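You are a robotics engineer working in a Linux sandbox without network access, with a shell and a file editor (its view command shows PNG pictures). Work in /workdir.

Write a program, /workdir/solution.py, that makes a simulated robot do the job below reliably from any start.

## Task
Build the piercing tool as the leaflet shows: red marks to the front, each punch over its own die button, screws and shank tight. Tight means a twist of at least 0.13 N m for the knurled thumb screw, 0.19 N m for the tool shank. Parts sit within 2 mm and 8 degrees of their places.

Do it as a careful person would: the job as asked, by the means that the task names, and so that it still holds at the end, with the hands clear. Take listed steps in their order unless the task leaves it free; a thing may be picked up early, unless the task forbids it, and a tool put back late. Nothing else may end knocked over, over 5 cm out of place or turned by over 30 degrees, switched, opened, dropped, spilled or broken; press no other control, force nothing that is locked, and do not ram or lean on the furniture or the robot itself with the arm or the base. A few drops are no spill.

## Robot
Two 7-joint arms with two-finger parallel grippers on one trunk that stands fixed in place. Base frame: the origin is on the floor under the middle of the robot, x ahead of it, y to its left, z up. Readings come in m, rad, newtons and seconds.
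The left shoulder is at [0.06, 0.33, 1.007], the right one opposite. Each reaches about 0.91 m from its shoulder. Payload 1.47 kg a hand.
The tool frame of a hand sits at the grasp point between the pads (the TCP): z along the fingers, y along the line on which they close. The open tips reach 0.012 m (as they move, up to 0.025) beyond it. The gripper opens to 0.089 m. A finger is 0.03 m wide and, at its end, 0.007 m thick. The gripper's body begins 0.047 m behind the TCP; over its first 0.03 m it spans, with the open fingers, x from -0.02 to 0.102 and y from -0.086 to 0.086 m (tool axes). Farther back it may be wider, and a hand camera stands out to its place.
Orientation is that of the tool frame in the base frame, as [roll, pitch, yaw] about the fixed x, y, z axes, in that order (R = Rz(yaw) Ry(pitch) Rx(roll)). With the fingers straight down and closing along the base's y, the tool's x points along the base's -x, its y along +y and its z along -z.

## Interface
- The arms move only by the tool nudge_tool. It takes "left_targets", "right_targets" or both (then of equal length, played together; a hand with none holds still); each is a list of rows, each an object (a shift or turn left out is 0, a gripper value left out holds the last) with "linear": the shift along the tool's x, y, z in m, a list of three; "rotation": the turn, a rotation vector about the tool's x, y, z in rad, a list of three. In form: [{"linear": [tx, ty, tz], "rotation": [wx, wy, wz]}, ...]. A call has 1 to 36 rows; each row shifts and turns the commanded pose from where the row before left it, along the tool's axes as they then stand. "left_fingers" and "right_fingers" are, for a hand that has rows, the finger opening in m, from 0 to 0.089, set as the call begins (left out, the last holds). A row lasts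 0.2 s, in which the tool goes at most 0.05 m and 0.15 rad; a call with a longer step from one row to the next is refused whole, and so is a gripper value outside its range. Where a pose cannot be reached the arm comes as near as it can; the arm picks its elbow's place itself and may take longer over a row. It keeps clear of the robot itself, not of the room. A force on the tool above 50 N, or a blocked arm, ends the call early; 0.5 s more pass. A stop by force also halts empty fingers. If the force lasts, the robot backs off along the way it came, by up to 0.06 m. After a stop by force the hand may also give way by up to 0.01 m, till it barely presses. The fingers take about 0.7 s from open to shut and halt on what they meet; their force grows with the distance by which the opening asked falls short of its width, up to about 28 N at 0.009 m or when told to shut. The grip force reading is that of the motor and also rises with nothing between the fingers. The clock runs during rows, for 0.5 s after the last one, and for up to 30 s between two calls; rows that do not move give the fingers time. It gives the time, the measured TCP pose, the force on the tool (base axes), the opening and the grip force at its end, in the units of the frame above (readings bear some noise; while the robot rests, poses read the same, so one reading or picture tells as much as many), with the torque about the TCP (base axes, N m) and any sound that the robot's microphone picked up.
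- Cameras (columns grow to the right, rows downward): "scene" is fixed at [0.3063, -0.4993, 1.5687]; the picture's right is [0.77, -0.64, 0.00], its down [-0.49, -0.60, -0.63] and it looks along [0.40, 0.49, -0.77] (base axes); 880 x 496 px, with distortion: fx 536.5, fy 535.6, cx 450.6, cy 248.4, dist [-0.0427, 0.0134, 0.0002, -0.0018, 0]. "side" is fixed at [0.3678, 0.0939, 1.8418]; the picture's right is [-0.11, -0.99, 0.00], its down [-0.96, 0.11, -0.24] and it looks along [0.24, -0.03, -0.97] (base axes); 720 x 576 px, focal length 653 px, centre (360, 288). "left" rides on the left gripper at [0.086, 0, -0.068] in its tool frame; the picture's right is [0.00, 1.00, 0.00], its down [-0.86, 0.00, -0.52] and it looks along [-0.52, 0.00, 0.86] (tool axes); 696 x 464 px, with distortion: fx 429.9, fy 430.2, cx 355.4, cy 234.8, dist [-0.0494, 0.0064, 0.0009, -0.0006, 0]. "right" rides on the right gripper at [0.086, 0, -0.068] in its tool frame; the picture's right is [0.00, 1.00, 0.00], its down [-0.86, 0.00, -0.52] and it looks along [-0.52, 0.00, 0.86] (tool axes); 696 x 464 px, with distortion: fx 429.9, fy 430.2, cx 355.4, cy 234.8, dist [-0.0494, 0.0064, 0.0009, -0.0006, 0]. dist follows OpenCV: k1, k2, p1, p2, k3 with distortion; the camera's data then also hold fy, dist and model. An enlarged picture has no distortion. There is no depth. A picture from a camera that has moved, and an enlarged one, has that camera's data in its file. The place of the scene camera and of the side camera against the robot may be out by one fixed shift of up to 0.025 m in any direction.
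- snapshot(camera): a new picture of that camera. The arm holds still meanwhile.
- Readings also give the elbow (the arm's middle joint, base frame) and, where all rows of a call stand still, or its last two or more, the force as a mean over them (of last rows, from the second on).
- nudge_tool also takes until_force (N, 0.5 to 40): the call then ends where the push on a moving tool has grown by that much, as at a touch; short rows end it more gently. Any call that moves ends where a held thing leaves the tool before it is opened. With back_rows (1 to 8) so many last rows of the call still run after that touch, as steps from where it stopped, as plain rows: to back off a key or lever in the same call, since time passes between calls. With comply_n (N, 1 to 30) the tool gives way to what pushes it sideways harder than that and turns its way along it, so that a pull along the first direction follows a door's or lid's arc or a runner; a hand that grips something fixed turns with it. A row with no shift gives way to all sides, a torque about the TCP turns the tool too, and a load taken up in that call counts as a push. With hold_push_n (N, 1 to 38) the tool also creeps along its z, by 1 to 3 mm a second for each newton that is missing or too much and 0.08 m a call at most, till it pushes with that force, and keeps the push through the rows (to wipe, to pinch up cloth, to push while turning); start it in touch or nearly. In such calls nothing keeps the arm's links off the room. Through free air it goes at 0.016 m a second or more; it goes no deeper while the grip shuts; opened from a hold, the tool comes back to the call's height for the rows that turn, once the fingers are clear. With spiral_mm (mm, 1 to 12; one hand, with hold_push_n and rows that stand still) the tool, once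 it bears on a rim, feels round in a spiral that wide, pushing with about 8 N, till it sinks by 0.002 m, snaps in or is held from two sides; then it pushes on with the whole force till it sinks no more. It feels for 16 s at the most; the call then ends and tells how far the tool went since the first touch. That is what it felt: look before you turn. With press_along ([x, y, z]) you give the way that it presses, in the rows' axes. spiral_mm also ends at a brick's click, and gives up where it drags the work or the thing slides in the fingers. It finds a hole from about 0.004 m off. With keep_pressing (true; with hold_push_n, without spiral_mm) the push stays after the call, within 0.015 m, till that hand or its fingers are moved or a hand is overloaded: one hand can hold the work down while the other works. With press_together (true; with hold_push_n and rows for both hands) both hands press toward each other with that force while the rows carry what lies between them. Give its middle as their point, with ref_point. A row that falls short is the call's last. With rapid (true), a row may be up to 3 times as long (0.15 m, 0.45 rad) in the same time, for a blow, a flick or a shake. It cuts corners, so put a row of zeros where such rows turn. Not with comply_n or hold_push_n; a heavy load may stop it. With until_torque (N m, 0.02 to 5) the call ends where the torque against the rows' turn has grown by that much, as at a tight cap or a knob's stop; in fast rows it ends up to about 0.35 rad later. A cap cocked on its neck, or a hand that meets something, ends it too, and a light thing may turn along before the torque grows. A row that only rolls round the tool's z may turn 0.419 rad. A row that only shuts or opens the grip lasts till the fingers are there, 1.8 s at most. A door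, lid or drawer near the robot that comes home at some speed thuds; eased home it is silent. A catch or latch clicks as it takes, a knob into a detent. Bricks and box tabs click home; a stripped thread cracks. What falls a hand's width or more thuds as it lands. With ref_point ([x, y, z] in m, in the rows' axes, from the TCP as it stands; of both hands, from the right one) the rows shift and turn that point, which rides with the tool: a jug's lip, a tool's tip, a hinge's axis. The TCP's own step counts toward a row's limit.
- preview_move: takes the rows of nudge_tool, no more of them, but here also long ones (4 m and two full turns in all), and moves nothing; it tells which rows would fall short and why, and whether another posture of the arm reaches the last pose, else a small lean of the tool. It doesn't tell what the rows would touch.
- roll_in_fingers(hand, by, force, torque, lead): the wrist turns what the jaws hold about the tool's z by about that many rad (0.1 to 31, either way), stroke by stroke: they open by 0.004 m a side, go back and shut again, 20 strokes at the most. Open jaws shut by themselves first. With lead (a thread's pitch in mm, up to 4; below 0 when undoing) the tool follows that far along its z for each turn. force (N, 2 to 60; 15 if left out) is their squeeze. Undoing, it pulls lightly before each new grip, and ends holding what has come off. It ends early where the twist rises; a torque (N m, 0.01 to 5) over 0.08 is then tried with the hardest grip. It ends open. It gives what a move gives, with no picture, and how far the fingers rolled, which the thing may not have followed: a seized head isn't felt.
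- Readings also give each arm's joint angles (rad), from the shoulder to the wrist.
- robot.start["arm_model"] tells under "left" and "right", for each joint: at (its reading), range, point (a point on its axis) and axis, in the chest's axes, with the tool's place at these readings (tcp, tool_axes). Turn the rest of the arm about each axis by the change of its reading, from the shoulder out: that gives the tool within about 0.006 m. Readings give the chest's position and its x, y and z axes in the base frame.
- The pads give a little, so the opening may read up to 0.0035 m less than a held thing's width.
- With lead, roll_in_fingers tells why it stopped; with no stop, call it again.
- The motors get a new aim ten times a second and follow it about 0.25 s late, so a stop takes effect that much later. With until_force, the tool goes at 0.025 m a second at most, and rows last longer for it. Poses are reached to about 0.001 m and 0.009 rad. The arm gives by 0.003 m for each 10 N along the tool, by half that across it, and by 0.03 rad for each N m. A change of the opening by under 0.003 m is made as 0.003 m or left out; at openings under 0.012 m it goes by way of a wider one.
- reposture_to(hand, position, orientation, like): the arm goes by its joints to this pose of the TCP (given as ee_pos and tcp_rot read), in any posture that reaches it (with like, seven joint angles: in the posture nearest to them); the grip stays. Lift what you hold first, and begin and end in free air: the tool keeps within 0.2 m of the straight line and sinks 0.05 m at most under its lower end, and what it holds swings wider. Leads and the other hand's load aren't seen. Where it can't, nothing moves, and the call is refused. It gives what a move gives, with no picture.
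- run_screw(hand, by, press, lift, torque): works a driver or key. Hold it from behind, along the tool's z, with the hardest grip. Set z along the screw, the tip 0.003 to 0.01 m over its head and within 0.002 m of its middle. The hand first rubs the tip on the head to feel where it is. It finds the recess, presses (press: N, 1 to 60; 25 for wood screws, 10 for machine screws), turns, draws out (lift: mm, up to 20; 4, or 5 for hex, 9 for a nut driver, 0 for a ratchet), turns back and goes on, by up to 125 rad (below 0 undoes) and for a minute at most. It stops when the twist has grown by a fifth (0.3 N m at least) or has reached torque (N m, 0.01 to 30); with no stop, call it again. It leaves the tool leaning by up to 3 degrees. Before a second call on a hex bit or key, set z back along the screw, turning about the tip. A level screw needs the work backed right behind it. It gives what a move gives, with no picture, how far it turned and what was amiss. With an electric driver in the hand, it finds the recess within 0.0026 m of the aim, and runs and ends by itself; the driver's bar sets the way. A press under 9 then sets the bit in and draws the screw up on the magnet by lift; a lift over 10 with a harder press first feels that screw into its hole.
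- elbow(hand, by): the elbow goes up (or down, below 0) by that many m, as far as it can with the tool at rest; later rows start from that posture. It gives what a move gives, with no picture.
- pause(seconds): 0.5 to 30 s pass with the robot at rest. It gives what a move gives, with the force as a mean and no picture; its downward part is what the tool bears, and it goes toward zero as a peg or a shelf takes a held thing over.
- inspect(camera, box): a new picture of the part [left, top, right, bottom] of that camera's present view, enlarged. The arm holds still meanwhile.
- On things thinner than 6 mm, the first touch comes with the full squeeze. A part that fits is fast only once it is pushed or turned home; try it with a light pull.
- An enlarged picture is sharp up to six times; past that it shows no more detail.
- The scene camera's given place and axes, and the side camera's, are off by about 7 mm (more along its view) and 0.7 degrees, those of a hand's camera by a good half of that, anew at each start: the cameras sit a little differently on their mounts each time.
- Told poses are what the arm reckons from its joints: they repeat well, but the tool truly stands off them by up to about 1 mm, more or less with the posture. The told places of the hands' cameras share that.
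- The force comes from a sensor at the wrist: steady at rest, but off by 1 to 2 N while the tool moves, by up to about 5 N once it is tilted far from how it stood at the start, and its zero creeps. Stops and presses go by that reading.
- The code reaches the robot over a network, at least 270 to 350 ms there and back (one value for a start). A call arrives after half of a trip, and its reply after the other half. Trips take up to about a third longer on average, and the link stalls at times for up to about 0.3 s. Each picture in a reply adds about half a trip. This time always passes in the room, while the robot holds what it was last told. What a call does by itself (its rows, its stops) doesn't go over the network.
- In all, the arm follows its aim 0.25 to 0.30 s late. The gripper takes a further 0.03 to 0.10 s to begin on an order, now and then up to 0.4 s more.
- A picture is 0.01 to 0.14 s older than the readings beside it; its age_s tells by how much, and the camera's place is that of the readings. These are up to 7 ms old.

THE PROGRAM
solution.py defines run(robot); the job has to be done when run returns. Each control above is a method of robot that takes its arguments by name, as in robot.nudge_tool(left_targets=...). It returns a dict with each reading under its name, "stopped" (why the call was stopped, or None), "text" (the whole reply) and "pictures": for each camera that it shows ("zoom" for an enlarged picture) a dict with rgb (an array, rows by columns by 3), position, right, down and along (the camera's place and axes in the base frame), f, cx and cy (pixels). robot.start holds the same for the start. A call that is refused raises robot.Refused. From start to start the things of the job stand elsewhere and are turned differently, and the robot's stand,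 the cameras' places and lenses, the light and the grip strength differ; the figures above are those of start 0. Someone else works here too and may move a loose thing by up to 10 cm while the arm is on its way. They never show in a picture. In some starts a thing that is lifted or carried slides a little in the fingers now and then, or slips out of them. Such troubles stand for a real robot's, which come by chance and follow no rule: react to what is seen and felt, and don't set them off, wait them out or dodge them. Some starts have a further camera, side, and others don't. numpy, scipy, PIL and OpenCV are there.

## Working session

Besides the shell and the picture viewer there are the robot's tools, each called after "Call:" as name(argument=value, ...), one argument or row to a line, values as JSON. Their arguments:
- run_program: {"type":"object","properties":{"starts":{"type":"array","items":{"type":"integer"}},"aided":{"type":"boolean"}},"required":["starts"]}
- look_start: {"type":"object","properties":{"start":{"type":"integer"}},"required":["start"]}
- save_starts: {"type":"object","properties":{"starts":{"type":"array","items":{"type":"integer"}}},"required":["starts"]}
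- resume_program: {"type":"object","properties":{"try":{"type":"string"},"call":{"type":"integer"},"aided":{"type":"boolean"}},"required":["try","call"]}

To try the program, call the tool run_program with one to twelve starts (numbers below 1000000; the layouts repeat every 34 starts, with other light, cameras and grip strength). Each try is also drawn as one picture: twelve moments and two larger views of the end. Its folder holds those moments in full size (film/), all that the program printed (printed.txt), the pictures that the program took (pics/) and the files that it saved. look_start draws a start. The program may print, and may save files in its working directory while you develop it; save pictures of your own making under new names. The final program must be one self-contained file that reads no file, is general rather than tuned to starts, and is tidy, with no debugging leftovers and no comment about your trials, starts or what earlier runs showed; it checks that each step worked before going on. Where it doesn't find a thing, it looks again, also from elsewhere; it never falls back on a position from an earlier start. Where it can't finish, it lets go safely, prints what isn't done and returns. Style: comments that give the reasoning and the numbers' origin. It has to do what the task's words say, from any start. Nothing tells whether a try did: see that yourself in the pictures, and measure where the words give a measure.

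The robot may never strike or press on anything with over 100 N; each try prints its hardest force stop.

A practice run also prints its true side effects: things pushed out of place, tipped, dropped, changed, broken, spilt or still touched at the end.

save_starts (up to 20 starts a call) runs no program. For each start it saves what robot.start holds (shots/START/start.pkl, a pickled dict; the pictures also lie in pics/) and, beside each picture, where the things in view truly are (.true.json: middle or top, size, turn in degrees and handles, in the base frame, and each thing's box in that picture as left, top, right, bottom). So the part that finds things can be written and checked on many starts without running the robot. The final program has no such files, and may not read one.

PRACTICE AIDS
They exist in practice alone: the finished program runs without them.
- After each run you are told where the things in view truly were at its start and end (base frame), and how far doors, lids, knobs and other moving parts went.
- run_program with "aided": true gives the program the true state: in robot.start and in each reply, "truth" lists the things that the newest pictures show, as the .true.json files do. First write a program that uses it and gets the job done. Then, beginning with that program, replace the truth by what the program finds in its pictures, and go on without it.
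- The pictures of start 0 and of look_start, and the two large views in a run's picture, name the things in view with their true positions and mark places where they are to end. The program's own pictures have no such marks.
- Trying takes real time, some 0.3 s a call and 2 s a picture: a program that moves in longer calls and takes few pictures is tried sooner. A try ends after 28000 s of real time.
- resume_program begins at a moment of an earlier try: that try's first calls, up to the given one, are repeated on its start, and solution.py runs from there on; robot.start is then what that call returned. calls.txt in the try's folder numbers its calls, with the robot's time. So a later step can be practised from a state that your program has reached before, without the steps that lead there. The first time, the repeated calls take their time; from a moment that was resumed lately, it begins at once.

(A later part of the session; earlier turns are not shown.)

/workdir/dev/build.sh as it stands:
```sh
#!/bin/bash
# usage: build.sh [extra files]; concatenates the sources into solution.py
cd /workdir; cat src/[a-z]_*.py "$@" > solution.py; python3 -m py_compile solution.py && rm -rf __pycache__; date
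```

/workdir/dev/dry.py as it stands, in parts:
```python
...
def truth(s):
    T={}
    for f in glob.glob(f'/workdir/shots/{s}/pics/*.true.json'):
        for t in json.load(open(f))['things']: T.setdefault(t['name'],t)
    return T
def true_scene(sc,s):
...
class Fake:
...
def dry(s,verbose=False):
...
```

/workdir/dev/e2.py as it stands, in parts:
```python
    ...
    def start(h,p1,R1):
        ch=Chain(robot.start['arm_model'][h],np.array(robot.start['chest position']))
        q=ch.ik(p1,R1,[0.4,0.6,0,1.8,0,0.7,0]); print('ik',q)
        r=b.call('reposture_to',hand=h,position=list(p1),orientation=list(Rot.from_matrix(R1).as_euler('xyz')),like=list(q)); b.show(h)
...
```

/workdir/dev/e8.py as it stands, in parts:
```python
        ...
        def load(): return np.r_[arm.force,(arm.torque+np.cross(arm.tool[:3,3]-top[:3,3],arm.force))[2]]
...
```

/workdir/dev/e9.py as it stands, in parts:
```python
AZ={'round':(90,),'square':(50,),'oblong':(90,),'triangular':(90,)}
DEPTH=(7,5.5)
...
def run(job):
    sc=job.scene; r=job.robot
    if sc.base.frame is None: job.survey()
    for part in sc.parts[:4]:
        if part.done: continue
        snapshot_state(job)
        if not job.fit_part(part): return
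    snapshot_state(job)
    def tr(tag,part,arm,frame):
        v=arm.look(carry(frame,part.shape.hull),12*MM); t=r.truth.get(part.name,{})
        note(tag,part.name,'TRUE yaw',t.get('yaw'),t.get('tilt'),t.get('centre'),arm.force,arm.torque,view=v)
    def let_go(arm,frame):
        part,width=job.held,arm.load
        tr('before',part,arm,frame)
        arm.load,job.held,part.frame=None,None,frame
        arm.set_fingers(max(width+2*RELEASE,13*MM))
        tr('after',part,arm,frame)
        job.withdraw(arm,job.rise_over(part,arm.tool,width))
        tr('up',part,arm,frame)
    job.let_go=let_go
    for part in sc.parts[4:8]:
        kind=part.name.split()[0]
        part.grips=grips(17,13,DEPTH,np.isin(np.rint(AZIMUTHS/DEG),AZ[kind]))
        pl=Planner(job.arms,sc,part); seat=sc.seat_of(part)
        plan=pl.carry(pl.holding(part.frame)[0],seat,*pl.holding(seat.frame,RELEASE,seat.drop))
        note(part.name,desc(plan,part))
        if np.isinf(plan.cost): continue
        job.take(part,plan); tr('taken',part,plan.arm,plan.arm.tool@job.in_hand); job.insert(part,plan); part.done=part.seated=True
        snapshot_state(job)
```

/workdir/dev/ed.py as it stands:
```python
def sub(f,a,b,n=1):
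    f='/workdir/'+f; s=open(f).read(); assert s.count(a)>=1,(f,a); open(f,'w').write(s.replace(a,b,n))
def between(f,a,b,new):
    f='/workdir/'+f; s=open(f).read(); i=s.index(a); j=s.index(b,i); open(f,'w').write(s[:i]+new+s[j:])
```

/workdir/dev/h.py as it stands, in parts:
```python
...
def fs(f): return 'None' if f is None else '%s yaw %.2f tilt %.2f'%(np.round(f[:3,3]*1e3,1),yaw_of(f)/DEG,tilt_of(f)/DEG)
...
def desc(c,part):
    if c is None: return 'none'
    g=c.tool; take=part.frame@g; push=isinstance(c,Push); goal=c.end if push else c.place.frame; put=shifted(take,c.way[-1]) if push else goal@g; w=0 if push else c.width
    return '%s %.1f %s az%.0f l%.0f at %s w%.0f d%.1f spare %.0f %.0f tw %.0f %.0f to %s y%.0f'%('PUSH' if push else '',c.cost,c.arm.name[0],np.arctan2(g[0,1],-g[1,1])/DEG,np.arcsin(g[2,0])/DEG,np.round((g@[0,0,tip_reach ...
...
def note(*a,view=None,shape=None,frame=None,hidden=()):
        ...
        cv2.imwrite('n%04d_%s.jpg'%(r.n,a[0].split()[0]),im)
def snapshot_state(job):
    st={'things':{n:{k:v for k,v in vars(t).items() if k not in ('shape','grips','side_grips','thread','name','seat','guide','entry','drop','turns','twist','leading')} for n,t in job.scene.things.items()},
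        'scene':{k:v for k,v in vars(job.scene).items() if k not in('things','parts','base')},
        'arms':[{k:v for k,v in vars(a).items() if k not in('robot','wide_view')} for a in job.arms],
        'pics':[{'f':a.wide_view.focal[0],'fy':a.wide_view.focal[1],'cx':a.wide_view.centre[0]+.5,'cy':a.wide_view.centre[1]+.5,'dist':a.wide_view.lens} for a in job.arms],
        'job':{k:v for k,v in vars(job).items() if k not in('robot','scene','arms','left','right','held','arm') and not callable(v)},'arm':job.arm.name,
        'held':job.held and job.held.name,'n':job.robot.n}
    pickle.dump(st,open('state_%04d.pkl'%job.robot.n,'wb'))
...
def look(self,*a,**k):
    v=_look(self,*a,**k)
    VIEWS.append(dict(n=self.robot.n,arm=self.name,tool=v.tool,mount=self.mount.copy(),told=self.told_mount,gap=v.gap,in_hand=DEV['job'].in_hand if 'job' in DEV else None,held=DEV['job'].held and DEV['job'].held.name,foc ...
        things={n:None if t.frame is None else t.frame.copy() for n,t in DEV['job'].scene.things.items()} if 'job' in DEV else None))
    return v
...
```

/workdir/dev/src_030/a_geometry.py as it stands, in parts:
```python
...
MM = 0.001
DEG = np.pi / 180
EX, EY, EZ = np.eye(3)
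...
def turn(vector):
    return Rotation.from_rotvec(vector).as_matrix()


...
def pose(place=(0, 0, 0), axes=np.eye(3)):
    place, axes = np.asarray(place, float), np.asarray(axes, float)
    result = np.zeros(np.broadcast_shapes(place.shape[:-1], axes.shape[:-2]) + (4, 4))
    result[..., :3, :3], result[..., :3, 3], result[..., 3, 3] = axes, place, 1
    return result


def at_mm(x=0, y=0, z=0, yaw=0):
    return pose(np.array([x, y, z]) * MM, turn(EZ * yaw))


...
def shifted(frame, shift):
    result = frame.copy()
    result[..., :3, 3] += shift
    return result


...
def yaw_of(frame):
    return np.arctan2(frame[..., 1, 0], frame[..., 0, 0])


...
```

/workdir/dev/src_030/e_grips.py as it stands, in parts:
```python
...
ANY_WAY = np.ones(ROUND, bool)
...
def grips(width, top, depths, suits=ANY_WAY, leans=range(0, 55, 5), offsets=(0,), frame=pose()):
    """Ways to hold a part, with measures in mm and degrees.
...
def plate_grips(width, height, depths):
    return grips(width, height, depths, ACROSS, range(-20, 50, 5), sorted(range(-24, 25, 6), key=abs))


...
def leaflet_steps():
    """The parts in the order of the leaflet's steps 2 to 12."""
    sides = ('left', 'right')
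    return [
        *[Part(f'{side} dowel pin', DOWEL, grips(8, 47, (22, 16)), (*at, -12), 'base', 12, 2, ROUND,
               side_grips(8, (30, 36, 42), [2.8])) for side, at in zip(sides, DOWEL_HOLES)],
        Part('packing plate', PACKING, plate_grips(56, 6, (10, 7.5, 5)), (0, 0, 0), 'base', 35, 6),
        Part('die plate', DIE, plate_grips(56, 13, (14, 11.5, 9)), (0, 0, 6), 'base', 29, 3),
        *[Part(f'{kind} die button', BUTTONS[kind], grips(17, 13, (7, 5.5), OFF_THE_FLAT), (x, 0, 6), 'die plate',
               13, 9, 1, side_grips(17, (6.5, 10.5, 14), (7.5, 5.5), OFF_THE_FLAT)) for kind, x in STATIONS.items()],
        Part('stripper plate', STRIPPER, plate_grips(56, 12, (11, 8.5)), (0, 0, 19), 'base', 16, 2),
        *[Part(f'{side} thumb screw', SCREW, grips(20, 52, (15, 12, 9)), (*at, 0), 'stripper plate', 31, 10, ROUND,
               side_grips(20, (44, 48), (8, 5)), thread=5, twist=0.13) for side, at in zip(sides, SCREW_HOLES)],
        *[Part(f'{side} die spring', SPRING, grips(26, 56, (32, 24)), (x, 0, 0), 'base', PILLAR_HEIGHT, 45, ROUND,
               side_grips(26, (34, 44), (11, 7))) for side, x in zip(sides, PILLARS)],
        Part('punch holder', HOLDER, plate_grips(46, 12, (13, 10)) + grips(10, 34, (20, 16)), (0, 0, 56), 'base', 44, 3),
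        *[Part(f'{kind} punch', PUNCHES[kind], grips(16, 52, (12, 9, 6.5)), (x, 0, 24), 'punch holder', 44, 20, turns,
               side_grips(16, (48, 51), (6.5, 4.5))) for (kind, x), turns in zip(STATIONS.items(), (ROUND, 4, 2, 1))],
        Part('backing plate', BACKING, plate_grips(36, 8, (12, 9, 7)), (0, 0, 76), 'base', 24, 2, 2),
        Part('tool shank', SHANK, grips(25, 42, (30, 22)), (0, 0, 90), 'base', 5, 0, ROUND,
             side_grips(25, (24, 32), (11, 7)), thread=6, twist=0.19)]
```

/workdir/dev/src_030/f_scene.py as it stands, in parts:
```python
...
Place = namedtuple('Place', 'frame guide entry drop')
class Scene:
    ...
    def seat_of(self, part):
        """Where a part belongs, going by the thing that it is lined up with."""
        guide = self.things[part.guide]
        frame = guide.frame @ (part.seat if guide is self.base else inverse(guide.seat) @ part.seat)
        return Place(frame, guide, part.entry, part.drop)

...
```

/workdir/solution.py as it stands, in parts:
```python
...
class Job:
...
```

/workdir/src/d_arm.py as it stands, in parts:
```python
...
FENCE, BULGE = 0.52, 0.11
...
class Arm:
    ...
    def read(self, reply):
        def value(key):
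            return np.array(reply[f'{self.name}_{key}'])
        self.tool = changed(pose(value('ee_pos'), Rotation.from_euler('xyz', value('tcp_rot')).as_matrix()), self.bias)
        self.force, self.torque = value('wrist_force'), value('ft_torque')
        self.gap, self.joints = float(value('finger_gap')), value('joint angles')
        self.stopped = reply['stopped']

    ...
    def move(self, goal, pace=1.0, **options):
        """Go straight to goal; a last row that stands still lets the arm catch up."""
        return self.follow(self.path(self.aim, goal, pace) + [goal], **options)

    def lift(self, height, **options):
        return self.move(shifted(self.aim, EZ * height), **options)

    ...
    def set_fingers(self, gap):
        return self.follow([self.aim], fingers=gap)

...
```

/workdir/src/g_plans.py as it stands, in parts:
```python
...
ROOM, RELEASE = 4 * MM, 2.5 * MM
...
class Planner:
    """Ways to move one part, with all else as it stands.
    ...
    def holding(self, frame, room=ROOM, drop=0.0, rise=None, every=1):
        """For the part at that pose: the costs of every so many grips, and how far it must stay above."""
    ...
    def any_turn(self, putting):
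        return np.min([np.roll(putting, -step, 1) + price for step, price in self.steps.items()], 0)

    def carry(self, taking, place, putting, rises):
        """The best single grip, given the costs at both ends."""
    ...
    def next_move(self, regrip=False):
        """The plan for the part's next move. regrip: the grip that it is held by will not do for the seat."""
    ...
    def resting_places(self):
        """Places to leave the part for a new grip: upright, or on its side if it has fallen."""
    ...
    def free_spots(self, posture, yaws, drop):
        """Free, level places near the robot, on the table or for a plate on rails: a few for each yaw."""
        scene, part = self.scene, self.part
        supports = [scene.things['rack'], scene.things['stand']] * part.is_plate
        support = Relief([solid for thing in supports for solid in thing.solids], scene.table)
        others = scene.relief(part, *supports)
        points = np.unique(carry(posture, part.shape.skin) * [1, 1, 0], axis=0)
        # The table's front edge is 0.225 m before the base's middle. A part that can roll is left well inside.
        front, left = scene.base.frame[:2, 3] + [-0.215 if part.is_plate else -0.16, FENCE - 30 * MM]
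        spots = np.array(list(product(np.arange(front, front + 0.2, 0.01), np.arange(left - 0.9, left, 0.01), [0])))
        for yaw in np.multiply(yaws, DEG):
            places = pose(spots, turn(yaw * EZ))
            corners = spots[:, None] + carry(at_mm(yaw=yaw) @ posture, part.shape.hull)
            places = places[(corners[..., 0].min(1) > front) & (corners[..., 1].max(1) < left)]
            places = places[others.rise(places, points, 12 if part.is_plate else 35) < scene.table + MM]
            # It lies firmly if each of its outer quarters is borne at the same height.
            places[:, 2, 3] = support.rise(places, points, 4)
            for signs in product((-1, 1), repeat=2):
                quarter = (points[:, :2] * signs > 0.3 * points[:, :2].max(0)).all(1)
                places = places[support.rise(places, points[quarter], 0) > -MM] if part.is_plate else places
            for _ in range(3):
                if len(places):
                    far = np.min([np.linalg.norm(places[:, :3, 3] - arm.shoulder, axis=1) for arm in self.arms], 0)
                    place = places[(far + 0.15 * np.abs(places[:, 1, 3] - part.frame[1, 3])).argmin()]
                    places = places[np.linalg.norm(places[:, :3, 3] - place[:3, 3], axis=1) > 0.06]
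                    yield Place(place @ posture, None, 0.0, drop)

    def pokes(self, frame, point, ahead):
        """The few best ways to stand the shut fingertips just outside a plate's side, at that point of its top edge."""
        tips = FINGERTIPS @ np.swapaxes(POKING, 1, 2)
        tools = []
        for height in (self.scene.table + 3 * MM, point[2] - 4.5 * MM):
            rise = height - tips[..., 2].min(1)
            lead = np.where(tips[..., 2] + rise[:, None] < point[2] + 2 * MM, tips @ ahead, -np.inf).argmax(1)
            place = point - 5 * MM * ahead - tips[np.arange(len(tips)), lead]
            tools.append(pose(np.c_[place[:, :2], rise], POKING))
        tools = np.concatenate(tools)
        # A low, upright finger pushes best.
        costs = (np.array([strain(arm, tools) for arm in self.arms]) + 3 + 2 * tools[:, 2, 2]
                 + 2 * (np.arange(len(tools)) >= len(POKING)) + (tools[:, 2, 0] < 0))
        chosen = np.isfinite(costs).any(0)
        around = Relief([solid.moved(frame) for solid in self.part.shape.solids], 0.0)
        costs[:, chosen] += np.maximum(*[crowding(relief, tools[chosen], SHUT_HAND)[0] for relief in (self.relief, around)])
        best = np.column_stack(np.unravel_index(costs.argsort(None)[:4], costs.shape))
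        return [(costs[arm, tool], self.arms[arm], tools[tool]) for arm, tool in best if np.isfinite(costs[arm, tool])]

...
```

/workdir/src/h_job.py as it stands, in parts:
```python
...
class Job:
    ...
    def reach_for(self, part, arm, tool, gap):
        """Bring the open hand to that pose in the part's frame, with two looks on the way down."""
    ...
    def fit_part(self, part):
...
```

```bash
cd /workdir; cat > dev/m29.py <<'E'
exec(open('/workdir/dev/dry.py').read().split("FIND=")[0])
for s in (9,1,4):
    r=Fake(pickle.load(open(f'/workdir/shots/{s}/start.pkl','rb'))); job=Job(r); sc=job.scene; true_scene(sc,s)
    for a in job.arms: a.fence=sc.base.frame[1,3]+FENCE
    for p in sc.parts[:4]: p.frame=sc.seat_of(p).frame
    for part in sc.parts[4:8]:
        part.grips=grips(17,13,(7,5.5),ANY_WAY,range(-20,55,5))
        pl=Planner(job.arms,sc,part); seat=sc.seat_of(part); put=pl.holding(seat.frame,RELEASE,seat.drop)[0]+pl.costs; tot=put+pl.holding(part.frame)[0]
        print(s,part.name)
        for k,arm in enumerate(job.arms): print('   ',arm.name,' '.join('%d:%.0f/%.0f'%(10*i,a,b) for i,(a,b) in enumerate(zip(put[k].min(1),tot[k].min(1))) if a<15))
        part.frame=seat.frame
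s=9; r=Fake(pickle.load(open(f'/workdir/shots/{s}/start.pkl','rb'))); job=Job(r); sc=job.scene; true_scene(sc,s)
for a in job.arms: a.fence=sc.base.frame[1,3]+FENCE
for p in sc.parts[:2]: p.frame=sc.seat_of(p).frame
part=sc.parts[2]; print(fs(part.frame))
for f in (part.frame,pose([0.653,0.328,0.757],turn(-108*DEG*EZ))):
    part.frame=f; pl=Planner(job.arms,sc,part); seat=sc.seat_of(part); put=pl.holding(seat.frame,RELEASE,seat.drop)[0]; tk=pl.holding(f)[0]
    print('take',(tk+pl.costs).min((2))[:,[0,18]],'put',(put+pl.costs).min(2)[:,[0,18]],'both',(put+tk+pl.costs).min(2)[:,[0,18]])
    print([(np.round(p.frame[:3,3]*1e3).astype(int).tolist(),round(yaw_of(p.frame)/DEG)) for p in pl.resting_places()])
E
python3 dev/m29.py
```

```text
9 round die button
    right 100:9/9 110:8/8 120:8/8 130:4/4 140:5/5 150:4/4 160:4/4 170:8/9 330:10/13 340:8/10
    left 100:9/9 110:8/8 120:9/10 130:5/inf 140:6/inf 310:13/inf
9 square die button
    right 70:5/6 80:4/4 90:4/4 100:4/4
    left 20:4/6 30:3/5 40:4/inf 70:5/5 80:4/4 90:4/4 100:4/11 200:9/inf 210:13/inf
9 oblong die button
    right 0:6/6 10:8/9 40:4/4 50:2/2 60:2/2 70:2/2 80:2/2 90:2/2 100:2/2 110:5/5 140:2/2 150:2/2 160:2/2 170:2/2 180:2/3 190:5/6 220:6/7 230:5/7 240:5/9 250:7/12 330:9/12 340:6/8 350:5/6
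    left 0:8/inf 10:5/inf 20:2/4 30:2/3 40:2/4 50:2/2 60:2/2 70:2/2 80:2/2 90:2/3 100:2/5 110:5/inf 200:7/inf 210:7/inf 220:8/inf
9 triangular die button
    right 40:4/4 50:5/5 60:9/9 70:8/8 80:5/5
    left 40:3/3 50:4/4 60:8/9 70:8/9 80:5/6
1 round die button
    right 100:9/9 110:8/8 120:8/8 130:4/4 140:5/5 150:4/4 160:4/5 170:11/12 340:12/14
    left 100:9/9 110:8/8 120:9/10 130:5/inf 140:6/inf 150:6/inf 310:7/inf 320:11/inf 330:8/inf
1 square die button
    right 70:5/6 80:4/4 90:4/4 100:4/4
    left 20:4/5 30:2/4 40:3/7 70:5/5 80:4/4 90:4/4 100:4/7 200:8/18 210:13/inf
1 oblong die button
    right 0:9/10 50:3/3 60:2/2 70:2/2 80:2/2 90:2/2 100:2/2 110:5/5 140:4/4 150:2/2 160:2/2 170:2/3 180:5/6 240:8/11 250:9/14 330:13/16 340:8/10 350:8/9
    left 0:4/inf 10:2/inf 20:2/2 30:1/2 40:1/3 50:1/2 60:2/2 70:2/2 80:2/2 90:2/2 100:2/4 110:5/inf 200:5/inf 210:6/inf 220:8/inf 350:9/inf
1 triangular die button
    right 40:5/6 50:5/5 60:9/9 70:8/8 80:5/5
    left 40:3/3 50:4/4 60:8/9 70:8/9 80:5/5
4 round die button
    right 100:9/9 110:8/8 120:8/9 130:4/4 140:5/5 150:4/4
    left 100:9/9 110:8/8 120:9/9 130:5/5 140:5/6 150:4/4 160:4/5 170:9/11 310:7/9 320:10/11 330:6/6 340:5/6
4 square die button
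    right 80:6/6 90:6/6 100:11/11
    left 20:4/4 30:2/2 40:3/3 50:2/2 70:5/5 80:4/4 90:4/4 100:4/4 200:7/10 210:12/16 220:12/18 230:12/inf
4 oblong die button
    right 70:3/3 80:2/2 90:2/2 100:2/2 110:5/5
    left 0:2/2 10:2/2 20:2/2 30:1/1 40:1/1 50:1/1 60:2/2 70:2/2 80:2/2 90:2/2 100:2/2 110:5/6 130:4/4 140:3/3 150:3/4 160:4/5 170:5/6 180:4/7 190:5/8 200:5/8 210:6/10 220:7/12 230:8/inf 320:5/7 330:5/6 340:4/5 350:3/4
4 triangular die button
    right 60:11/11 70:8/9 80:5/5
    left 40:3/3 50:4/4 60:8/8 70:8/8 80:4/5
[663.  326.  757.2] yaw -96.00 tilt 0.00
take [[  inf   inf]
 [0.836 0.507]] put [[ 6.186  6.04 ]
 [14.805  8.989]] both [[inf inf]
 [inf inf]]
[([556, 330, 739], 0), ([556, 390, 739], 0), ([556, 240, 739], 0), ([566, 410, 739], 15), ([566, 220, 739], 15), ([626, 420, 739], 15), ([566, 390, 739], 30), ([566, 230, 739], 30), ([626, 210, 739], 30), ([566, 370, 739], 45), ([566, 230, 739], 45), ([616, 190, 739], 45), ([556, 330, 739], 60), ([556, 270, 739], 60), ([556, 390, 739], 60), ([546, 330, 739], 75), ([546, 270, 739], 75), ([546, 390, 739], 75), ([526, 330, 739], 90), ([526, 270, 739], 90), ([526, 390, 739], 90), ([546, 330, 739], 105), ([546, 270, 739], 105), ([546, 390, 739], 105), ([556, 330, 739], 120), ([556, 270, 739], 120), ([556, 390, 739], 120), ([566, 270, 739], 135), ([566, 210, 739], 135), ([566, -430, 739], 135), ([566, 260, 739], 150), ([566, 410, 739], 150), ([566, 200, 739], 150), ([566, 400, 739], 165), ([566, 250, 739], 165), ([566, 190, 739], 165), ([556, 330, 739], 180), ([556, 390, 739], 180), ([556, 240, 739], 180), ([566, 410, 739], -165), ([566, 220, 739], -165), ([626, 420, 739], -165), ([566, 390, 739], -150), ([566, 230, 739], -150), ([626, 210, 739], -150), ([566, 370, 739], -135), ([566, 230, 739], -135), ([616, 190, 739],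 -135), ([556, 330, 739], -120), ([556, 270, 739], -120), ([556, 390, 739], -120), ([546, 330, 739], -105), ([546, 270, 739], -105), ([546, 390, 739], -105), ([526, 330, 739], -90), ([526, 270, 739], -90), ([526, 390, 739], -90), ([546, 330, 739], -75), ([546, 270, 739], -75), ([546, 390, 739], -75), ([556, 330, 739], -60), ([556, 270, 739], -60), ([556, 390, 739], -60), ([566, 270, 739], -45), ([566, 210, 739], -45), ([566, -430, 739], -45), ([566, 260, 739], -30), ([566, 410, 739], -30), ([566, 200, 739], -30), ([566, 400, 739], -15), ([566, 250, 739], -15), ([566, 190, 739], -15)]
take [[  inf   inf]
 [1.351 0.272]] put [[ 6.186  6.04 ]
 [14.805  8.989]] both [[inf inf]
 [inf inf]]
[([556, 330, 739], 0), ([556, 390, 739], 0), ([556, 240, 739], 0), ([566, 410, 739], 15), ([566, 220, 739], 15), ([626, 420, 739], 15), ([566, 390, 739], 30), ([566, 230, 739], 30), ([626, 210, 739], 30), ([566, 370, 739], 45), ([566, 230, 739], 45), ([616, 190, 739], 45), ([556, 330, 739], 60), ([556, 270, 739], 60), ([556, 390, 739], 60), ([546, 330, 739], 75), ([546, 270, 739], 75), ([546, 390, 739], 75), ([526, 330, 739], 90), ([526, 270, 739], 90), ([526, 390, 739], 90), ([546, 330, 739], 105), ([546, 270, 739], 105), ([546, 390, 739], 105), ([556, 330, 739], 120), ([556, 270, 739], 120), ([556, 390, 739], 120), ([566, 270, 739], 135), ([566, 210, 739], 135), ([566, -430, 739], 135), ([566, 260, 739], 150), ([566, 410, 739], 150), ([566, 200, 739], 150), ([566, 400, 739], 165), ([566, 250, 739], 165), ([566, 190, 739], 165), ([556, 330, 739], 180), ([556, 390, 739], 180), ([556, 240, 739], 180), ([566, 410, 739], -165), ([566, 220, 739], -165), ([626, 420, 739], -165), ([566, 390, 739], -150), ([566, 230, 739], -150), ([626, 210, 739], -150), ([566, 370, 739], -135), ([566, 230, 739],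 -135), ([616, 190, 739], -135), ([556, 330, 739], -120), ([556, 270, 739], -120), ([556, 390, 739], -120), ([546, 330, 739], -105), ([546, 270, 739], -105), ([546, 390, 739], -105), ([526, 330, 739], -90), ([526, 270, 739], -90), ([526, 390, 739], -90), ([546, 330, 739], -75), ([546, 270, 739], -75), ([546, 390, 739], -75), ([556, 330, 739], -60), ([556, 270, 739], -60), ([556, 390, 739], -60), ([566, 270, 739], -45), ([566, 210, 739], -45), ([566, -430, 739], -45), ([566, 260, 739], -30), ([566, 410, 739], -30), ([566, 200, 739], -30), ([566, 400, 739], -15), ([566, 250, 739], -15), ([566, 190, 739], -15)]
```

```bash
cd /workdir; cat > dev/m30.py <<'E'
exec(open('/workdir/dev/dry.py').read().split("FIND=")[0])
s=9; r=Fake(pickle.load(open(f'/workdir/shots/{s}/start.pkl','rb'))); job=Job(r); sc=job.scene; true_scene(sc,s)
for a in job.arms: a.fence=sc.base.frame[1,3]+FENCE
for p in sc.parts[:2]: p.frame=sc.seat_of(p).frame
part=sc.parts[2]
pl=Planner(job.arms,sc,part); seat=sc.seat_of(part); put,rs=pl.holding(seat.frame,RELEASE,seat.drop); tk=pl.holding(part.frame)[0]
G=list(product(range(-20,50,5),(10,7.5,5),sorted(range(-24,25,6),key=abs)))
for k,a,c in zip(*np.where(np.isfinite(put))): print(job.arms[k].name,a*10,G[c],'%.1f %.1f rise %.1f'%(put[k,a,c],pl.costs[a,c],rs[a,c]*1e3),end=' | ')
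print()
on=pl.any_turn(put)
for p in pl.resting_places():
    c,ri=pl.holding(p.frame,ROOM,p.drop); t=pl.costs+c+on
    if np.isfinite(t.min()): print(fs(p.frame),t.min(),(pl.costs+tk+c).min())
print(desc(pl.next_move(),part))
E
python3 dev/m30.py
```

```text
right 0 (-20, 10, 0) 5.0 1.2 rise 5.3 | right 0 (-20, 7.5, 0) 8.8 1.9 rise 2.8 | right 0 (-20, 5, 6) 4.3 2.8 rise 0.3 | right 0 (-15, 10, 0) 10.4 1.1 rise 5.2 | right 0 (-15, 10, 6) 6.0 1.3 rise 5.2 | right 0 (-15, 7.5, 6) 5.9 2.0 rise 2.7 | right 0 (-15, 7.5, 12) 5.8 2.5 rise 4.7 | right 0 (-15, 5, 6) 9.8 2.8 rise 0.2 | right 0 (-15, 5, 12) 4.2 3.2 rise 2.2 | right 0 (-10, 10, 6) 8.0 1.2 rise 5.2 | right 0 (-10, 10, 12) 5.9 1.7 rise 5.2 | right 0 (-10, 7.5, 6) 7.8 2.0 rise 2.7 | right 0 (-10, 7.5, 12) 5.7 2.4 rise 2.7 | right 0 (-10, 5, 12) 7.4 3.2 rise 0.2 | right 0 (-10, 5, 18) 5.3 4.0 rise 0.2 | right 0 (-5, 10, 24) 12.8 3.6 rise 5.2 | right 0 (-5, 7.5, 24) 12.6 4.3 rise 2.7 | right 0 (-5, 5, 24) 7.2 5.1 rise 5.7 | right 180 (15, 10, 18) 5.2 1.5 rise 5.2 | right 180 (15, 10, 24) 5.8 2.7 rise 5.2 | right 180 (15, 7.5, 12) 6.1 1.5 rise 2.7 | right 180 (15, 7.5, 18) 5.2 2.3 rise 2.7 | right 180 (15, 7.5, 24) 5.8 3.4 rise 2.7 | right 180 (15, 5, 12) 4.6 2.2 rise 0.2 | right 180 (15, 5, 18) 5.3 3.0 rise 0.2 | right 180 (20, 10, 24) 3.7 2.7 rise 5.3 | right 180 (20, 7.5, 18) 3.7 2.4 rise 6.0 | right 180 (20, 7.5, 24) 3.6 3.5 rise 2.8 | right 180 (20, 5, 18) 3.5 3.1 rise 3.5 | right 180 (20, 5, 24) 3.4 4.2 rise 0.3 | right 180 (25, 5, 24) 7.5 4.3 rise 1.5 | left 0 (25, 5, 24) 10.5 4.3 rise 1.5 | left 180 (-20, 10, 0) 7.8 1.2 rise 5.3 | left 180 (-20, 7.5, 0) 11.8 1.9 rise 2.8 | left 180 (-20, 5, 6) 7.1 2.8 rise 0.3 | Traceback (most recent call last):
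  File "/workdir/dev/m30.py", line 14, in <module>
    print(desc(pl.next_move(),part))
          ^^^^
NameError: name 'desc' is not defined
```

```bash
cd /workdir; python3 - <<'E'
exec(open('dev/ed.py').read())
sub('src/e_grips.py',"plate_grips(56, 6, (10, 7.5, 5))","plate_grips(56, 6, (10, 7.5, 4.5))")
between('src/g_plans.py',"            for _ in range(3):\n                if len(places):","    def pokes(",'''            # The nearest ones for the left arm, for both, and for the right.
            for y in (0.35, 0.2, 0.05, -0.25):
                if len(places):
                    place = places[np.linalg.norm(places[:, :2, 3] - [0.2, y], axis=1).argmin()]
                    places = places[np.linalg.norm(places[:, :3, 3] - place[:3, 3], axis=1) > 0.05]
                    yield Place(place @ posture, None, 0.0, drop)

''')
sub('dev/e9.py',"AZ={'round':(90,),'square':(50,),'oblong':(90,),'triangular':(90,)}","AZ={'round':(130,),'square':(30,),'oblong':(50,),'triangular':(50,)}")
sub('dev/e9.py',"        snapshot_state(job)\n        if not job.fit_part(part): return\n    snapshot_state(job)","        if not job.fit_part(part): return")
E
ls runs/030_start1/state*; dev/state.sh runs/030_start1 119 && dev/build.sh dev/st.py dev/h.py dev/e9.py; (OMP_NUM_THREADS=1 python3 dev/dry.py 9 15 > /tmp/dry1.txt 2>&1 &)
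```

```text
runs/030_start1/state_0035.pkl
runs/030_start1/state_0053.pkl
runs/030_start1/state_0076.pkl
runs/030_start1/state_0099.pkl
runs/030_start1/state_0119.pkl
runs/030_start1/state_0143.pkl
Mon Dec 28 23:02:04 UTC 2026
```

Call:
resume_program(
  try="runs/030_start1",
  call=119,
  aided=true,
)

```text
start 1: the program ran to its end; ended at 434 s after 102 calls; force stops 0; side effects: none; picture: runs/031_start1/film.png
truly, at the start (base frame, m): packing plate middle [0.606, 0.338, 0.761], turned -82.0 degrees; die plate middle [0.716, 0.183, 0.751], turned -15.0 degrees; stripper plate middle [0.692, 0.391, 0.764], turned 72.0 degrees; punch holder middle [0.86, 0.43, 0.773], turned -91.0 degrees; backing plate middle [0.592, 0.109, 0.762], turned -79.0 degrees; round die button middle [0.585, -0.17, 0.77], turned -94.0 degrees; round punch middle [0.644, -0.174, 0.772], turned -94.0 degrees; square die button middle [0.581, -0.22, 0.77], turned -94.0 degrees; square punch middle [0.64, -0.224, 0.772], turned -94.0 degrees; oblong die button middle [0.577, -0.27, 0.77], turned -94.0 degrees; oblong punch middle [0.636, -0.274, 0.772], turned -94.0 degrees; triangular die button middle [0.574, -0.319, 0.77], turned -94.0 degrees; triangular punch middle [0.633, -0.324, 0.772], turned -94.0 degrees; dowel pin middle [0.699, -0.178, 0.769], turned -94.0 degrees; die spring middle [0.758, -0.183, 0.792], turned -94.0 degrees; dowel pin middle [0.695, -0.228, 0.769], turned -94.0 degrees
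truly, at the end (base frame, m): packing plate middle [0.711, 0.029, 0.765], turned -90.0 degrees; die plate middle [0.711, 0.03, 0.774], turned -90.0 degrees; stripper plate middle [0.692, 0.391, 0.764], turned 72.0 degrees; punch holder middle [0.86, 0.43, 0.773], turned -91.0 degrees; backing plate middle [0.592, 0.109, 0.762], turned -79.0 degrees; round die button middle [0.713, 0.073, 0.774], turned -83.0 degrees; round punch middle [0.644, -0.174, 0.772], turned -94.0 degrees; square die button middle [0.713, 0.05, 0.774], turned -95.0 degrees; square punch middle [0.64, -0.224, 0.772], turned -94.0 degrees; oblong die button middle [0.712, 0.009, 0.774], turned -94.0 degrees; oblong punch middle [0.636, -0.274, 0.772], turned -94.0 degrees; triangular die button middle [0.712, -0.013, 0.774], turned -94.0 degrees; triangular punch middle [0.633, -0.324, 0.772], turned -94.0 degrees; dowel pin middle [0.692, 0.061, 0.773], turned -89.0 degrees; die spring middle [0.758, -0.183, 0.792], turned -94.0 degrees; dowel pin middle [0.73, -0.019, 0.773], turned -79.0 degrees
```

```bash
cd /workdir; cat /tmp/dry1.txt | uniq; grep "TRUE\|button\|TROUBLE\|route\|Error\|went\|shut" runs/031_start1/log.txt
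```

```text
9 done t 1012 {'x': 2, 'reposture': 3, 'nudge': 384, 'elbow': 15} ymax [-0.11 -0.16] [] cpu 33
    packing plate  15.0 l az180 l0 at [0 0 2] w56 d0.0 spare 121 203 tw -84 -44 to [566 200 739] y-60
    packing plate  6.8 r az180 l20 at [-28   0   7] w56 d3.0 spare 48 29 tw 19 -70 to [711 -20 761] y0
    die plate  15.1 l az180 l25 at [-11   0   8] w56 d0.0 spare 37 266 tw -93 -57 to [566 200 739] y-60
    stripper plate PUSH 15.6 l az95 l35 at [ 42  71 -13] w0 d0.0 spare 29 109 tw -11 -12 to [784 284 762] y-55
    stripper plate  9.5 l az180 l30 at [-8  0 11] w56 d0.0 spare 56 298 tw -44 -43 to [566 200 739] y-75
15 done t 965 {'x': 2, 'reposture': 3, 'nudge': 362, 'elbow': 15} ymax [-0.14 -0.16] [] cpu 23
    packing plate  15.1 l az180 l0 at [0 0 2] w56 d0.0 spare 243 203 tw -90 -44 to [566 200 739] y-60
    packing plate  6.7 r az180 l20 at [-28   0   7] w56 d3.0 spare 48 29 tw 19 -70 to [711 -20 761] y0
    die plate PUSH 16.0 l az-66 l35 at [ 82 -31   5] w0 d0.0 spare 57 49 tw -7 -16 to [779 169 739] y113
    die plate  10.3 l az0 l25 at [31  0 10] w56 d2.0 spare 48 20 tw -43 69 to [711 -20 767] y0
119 round die button  4.3 r az130 l45 at [-5  6 17] w17 d8.3 spare 320 113 tw -40 -16 to [711  73 767] y-0
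127 shut [ 1.   0.1 -0.7] 0.0179
129 taken round die button TRUE yaw -95.0 0 [0.585, -0.17, 0.795] [ 0.8  0.5 -1.2] [ 0.01 -0.01  0.02]
141 went to [ 0.13 -0.08  8.49] [-0.16 -0.05  0.02] [ 1.   0.1 -1.2] None
142 before round die button TRUE yaw -90.0 0 [0.712, 0.073, 0.783] [ 1.   0.1 -1.2] [0.09 0.01 0.1 ]
144 after round die button TRUE yaw -83.0 0 [0.713, 0.073, 0.774] [0.9 0.7 0.9] [ 0.06 -0.02  0.08]
146 up round die button TRUE yaw -83.0 0 [0.713, 0.073, 0.774] [ 1.1  0.4 -1.4] [0.06 0.   0.06]
146 square die button  3.7 l az30 l20 at [ 7  4 11] w17 d8.3 spare 45 80 tw 21 42 to [711  50 767] y-0
154 shut [ 0.2 -0.4  0.9] 0.0177
156 taken square die button TRUE yaw -94.0 0 [0.581, -0.219, 0.795] [ 0.3  0.  -0.1] [ 0.01  0.07 -0.04]
166 went to [-0.02  0.    7.92] [-0.04  0.01 -0.17] [-0.3  0.2  0. ] None
167 before square die button TRUE yaw -90.0 0 [0.713, 0.05, 0.783] [-0.3  0.2  0. ] [ 0.03  0.05 -0.02]
169 after square die button TRUE yaw -95.0 0 [0.713, 0.05, 0.774] [0.1 0.  0.1] [ 0.01  0.04 -0.02]
171 up square die button TRUE yaw -95.0 0 [0.713, 0.05, 0.774] [ 0.2 -0.1  0. ] [ 0.02  0.05 -0.03]
171 oblong die button  1.8 l az50 l30 at [ 6  7 14] w17 d8.3 spare 49 112 tw -7 19 to [711  10 767] y-0
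179 shut [0.4 0.1 0.3] 0.0179
181 taken oblong die button TRUE yaw -94.0 0 [0.577, -0.269, 0.795] [ 0.2 -0.1  0.2] [ 0.02  0.07 -0.03]
192 went to [ 0.07 -0.45  8.51] [ 0.    0.01 -0.  ] [ 0.3 -0.1  0.6] None
193 before oblong die button TRUE yaw -91.0 0 [0.712, 0.01, 0.783] [ 0.3 -0.1  0.6] [ 0.01  0.07 -0.02]
195 after oblong die button TRUE yaw -94.0 0 [0.712, 0.009, 0.774] [0.1 0.  0.4] [ 0.01  0.07 -0.02]
197 up oblong die button TRUE yaw -94.0 0 [0.712, 0.009, 0.774] [0.2 0.  0.1] [ 0.    0.06 -0.03]
197 triangular die button  4.3 l az50 l45 at [ 5  6 17] w17 d8.3 spare 52 141 tw -14 24 to [711 -13 767] y-0
204 shut [ 0.2 -0.2  0.2] 0.0179
206 taken triangular die button TRUE yaw -94.0 0 [0.574, -0.32, 0.795] [-0.1  0.   0. ] [ 0.    0.05 -0.01]
216 went to [-0.03 -0.12  8.22] [0.15 0.13 0.03] [ 0.1 -0.1  0.2] None
217 before triangular die button TRUE yaw -90.0 0 [0.712, -0.013, 0.783] [ 0.1 -0.1  0.2] [ 0.01  0.09 -0.02]
219 after triangular die button TRUE yaw -94.0 0 [0.712, -0.013, 0.774] [0.2 0.1 0.3] [-0.01  0.08 -0.03]
221 up triangular die button TRUE yaw -94.0 0 [0.712, -0.013, 0.774] [ 0.  -0.2  0.5] [0.04 0.09 0.  ]
```

```bash
cd /workdir; cat > dev/e10.py <<'E'
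@guarded
def run(job):
    sc=job.scene; r=job.robot; arm=job.right; part=sc.things['triangular die button']
    g=grips(17,13,(7,),leans=(35,))[0]
    def true():
        arm.look(carry(part.frame,part.shape.hull),12*MM); t=r.truth[part.name]; return t['yaw'],np.array(t['centre'])
    job.reach_for(part,arm,at_mm(yaw=90*DEG)@g.tool,0.025); y,c=true(); off=part.frame[:3,3]-c
    for az in list(range(90,185,5))+list(range(175,85,-10)):
        part.frame=pose(np.r_[(c+off)[:2],part.frame[2,3]],turn(EZ*y*DEG)); goal=part.frame@at_mm(yaw=az*DEG)@g.tool
        arm.move(shifted(goal,EZ*0.012)); arm.move(goal,0.5); arm.set_fingers(0); gap=arm.gap
        arm.lift(0.0083); y1,_=true(); arm.set_fingers(0.023); y2,c=true()
        note('AZ',az,'gap',gap,'grip %+d release %+d'%(y1-y,y2-y1),y2,c); y=y2
        arm.set_fingers(0.027)
E
dev/build.sh dev/st.py dev/h.py dev/e10.py
```

```text
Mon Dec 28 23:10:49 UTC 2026
```

Call:
resume_program(
  try="runs/030_start1",
  call=119,
  aided=true,
)

```text
start 1: the program ran to its end; ended at 550 s after 233 calls; force stops 0; side effects: none; picture: runs/032_start1/film.png
truly, at the start (base frame, m): packing plate middle [0.606, 0.338, 0.761], turned -82.0 degrees; die plate middle [0.716, 0.183, 0.751], turned -15.0 degrees; stripper plate middle [0.692, 0.391, 0.764], turned 72.0 degrees; punch holder middle [0.86, 0.43, 0.773], turned -91.0 degrees; backing plate middle [0.592, 0.109, 0.762], turned -79.0 degrees; round die button middle [0.585, -0.17, 0.77], turned -94.0 degrees; round punch middle [0.644, -0.174, 0.772], turned -94.0 degrees; square die button middle [0.581, -0.22, 0.77], turned -94.0 degrees; square punch middle [0.64, -0.224, 0.772], turned -94.0 degrees; oblong die button middle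 [0.577, -0.27, 0.77], turned -94.0 degrees; oblong punch middle [0.636, -0.274, 0.772], turned -94.0 degrees; triangular die button middle [0.574, -0.319, 0.77], turned -94.0 degrees; triangular punch middle [0.633, -0.324, 0.772], turned -94.0 degrees; dowel pin middle [0.699, -0.178, 0.769], turned -94.0 degrees; die spring middle [0.758, -0.183, 0.792], turned -94.0 degrees; dowel pin middle [0.695, -0.228, 0.769], turned -94.0 degrees
truly, at the end (base frame, m): packing plate middle [0.711, 0.029, 0.765], turned -90.0 degrees; die plate middle [0.711, 0.03, 0.774], turned -90.0 degrees; stripper plate middle [0.692, 0.391, 0.764], turned 72.0 degrees; punch holder middle [0.86, 0.43, 0.773], turned -91.0 degrees; backing plate middle [0.592, 0.109, 0.762], turned -79.0 degrees; round die button middle [0.585, -0.17, 0.77], turned -94.0 degrees; round punch middle [0.644, -0.174, 0.772], turned -94.0 degrees; square die button middle [0.581, -0.22, 0.77], turned -94.0 degrees; square punch middle [0.64, -0.224, 0.772], turned -94.0 degrees; oblong die button middle [0.577, -0.27, 0.77], turned -94.0 degrees; oblong punch middle [0.636, -0.274, 0.772], turned -94.0 degrees; triangular die button middle [0.593, -0.369, 0.746], turned -11.0 degrees; triangular punch middle [0.633, -0.324, 0.772], turned -94.0 degrees; dowel pin middle [0.692, 0.061, 0.773], turned -89.0 degrees; die spring middle [0.758, -0.183, 0.792], turned -94.0 degrees; dowel pin middle [0.73, -0.019, 0.773], turned -79.0 degrees
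```

```bash
cd /workdir; grep "AZ\|Error" runs/032_start1/log.txt
```

```text
134 AZ 90 gap 0.0179 grip +0 release +1 -93.0 [ 0.55 -0.32  0.77]
142 AZ 95 gap 0.0179 grip +3 release +12 -78.0 [ 0.55 -0.32  0.77]
150 AZ 100 gap 0.0179 grip +4 release +6 -68.0 [ 0.55 -0.32  0.77]
158 AZ 105 gap 0.0177 grip +9 release -1 -60.0 [ 0.55 -0.33  0.77]
166 AZ 110 gap 0.0173 grip +15 release +183 138.0 [ 0.56 -0.33  0.77]
174 AZ 115 gap 0.0161 grip +15 release +6 159.0 [ 0.56 -0.33  0.77]
182 AZ 120 gap 0.0161 grip -4 release -327 -172.0 [ 0.56 -0.33  0.77]
190 AZ 125 gap 0.0 grip +4 release +0 -168.0 [ 0.58 -0.34  0.77]
198 AZ 130 gap 0.0131 grip +316 release -5 143.0 [ 0.58 -0.34  0.77]
206 AZ 135 gap 0.0207 grip +0 release +18 161.0 [ 0.6  -0.33  0.77]
214 AZ 140 gap 0.0179 grip +0 release -6 155.0 [ 0.6  -0.33  0.77]
222 AZ 145 gap 0.0177 grip -1 release -1 153.0 [ 0.6  -0.33  0.77]
230 AZ 150 gap 0.0177 grip -1 release +2 154.0 [ 0.6  -0.34  0.77]
238 AZ 155 gap 0.0177 grip -1 release -12 141.0 [ 0.6  -0.34  0.77]
246 AZ 160 gap 0.0173 grip -2 release -57 82.0 [ 0.6  -0.34  0.77]
254 AZ 165 gap 0.0168 grip -1 release -92 -11.0 [ 0.59 -0.37  0.75]
263 AZ 170 gap 0.0 grip +0 release +0 -11.0 [ 0.59 -0.37  0.75]
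271 AZ 175 gap 0.0 grip +0 release +0 -11.0 [ 0.59 -0.37  0.75]
279 AZ 180 gap 0.0 grip +0 release +0 -11.0 [ 0.59 -0.37  0.75]
287 AZ 175 gap 0.0 grip +0 release +0 -11.0 [ 0.59 -0.37  0.75]
295 AZ 165 gap 0.0 grip +0 release +0 -11.0 [ 0.59 -0.37  0.75]
303 AZ 155 gap 0.0 grip +0 release +0 -11.0 [ 0.59 -0.37  0.75]
311 AZ 145 gap 0.0 grip +0 release +0 -11.0 [ 0.59 -0.37  0.75]
319 AZ 135 gap 0.0 grip +0 release +0 -11.0 [ 0.59 -0.37  0.75]
327 AZ 125 gap 0.0 grip +0 release +0 -11.0 [ 0.59 -0.37  0.75]
335 AZ 115 gap 0.0 grip +0 release +0 -11.0 [ 0.59 -0.37  0.75]
343 AZ 105 gap 0.0 grip +0 release +0 -11.0 [ 0.59 -0.37  0.75]
351 AZ 95 gap 0.0 grip +0 release +0 -11.0 [ 0.59 -0.37  0.75]
```

```bash
cd /workdir; ls; ls src dev runs | head -150; wc src/*
```

```text
dev
pics
runs
shots
solution.py
src
start0
v
dev:
build.sh
common.py
dry.py
dryall.sh
e1.py
e10.py
e2.py
e3.py
e4.py
e5.py
e6.py
e7.py
e8.py
e9.py
ed.py
h.py
k1.py
kin0.py
layouts.pkl
lib0.py
m1.py
m10.py
m11.py
m12.py
m13.py
m14.py
m15.py
m16.py
m17.py
m18.py
m19.py
m2.py
m20.py
m21.py
m22.py
m23.py
m24.py
m25.py
m26.py
m27.py
m28.py
m29.py
m3.py
m30.py
m4.py
m5.py
m6.py
m7.py
m8.py
m9.py
mont.py
src_027
src_030
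st.py
state.sh

runs:
002_start0
003_start0
004_start2
005_start0
006_start0
007_start0
008_start0
009_start0
010_start2
011_start2
012_start2
013_start2
014_start2
015_start2
016_start2
017_start2
018_start2
019_start2
020_start2
021_start2
022_start2
023_start2
024_start2
025_start2
026_start2
027_start2
028_start1
028_start3
029_start1
030_start1
031_start1
032_start1

src:
a_geometry.py
b_parts.py
c_vision.py
d_arm.py
e_grips.py
f_scene.py
g_plans.py
h_job.py
   224   1064   8714 src/a_geometry.py
   194   1456  10507 src/b_parts.py
   248   1750  13104 src/c_vision.py
   289   1929  15458 src/d_arm.py
   117    934   6563 src/e_grips.py
   155   1109   8821 src/f_scene.py
   261   2120  16376 src/g_plans.py
   475   3166  26218 src/h_job.py
  1963  13528 105761 total
```

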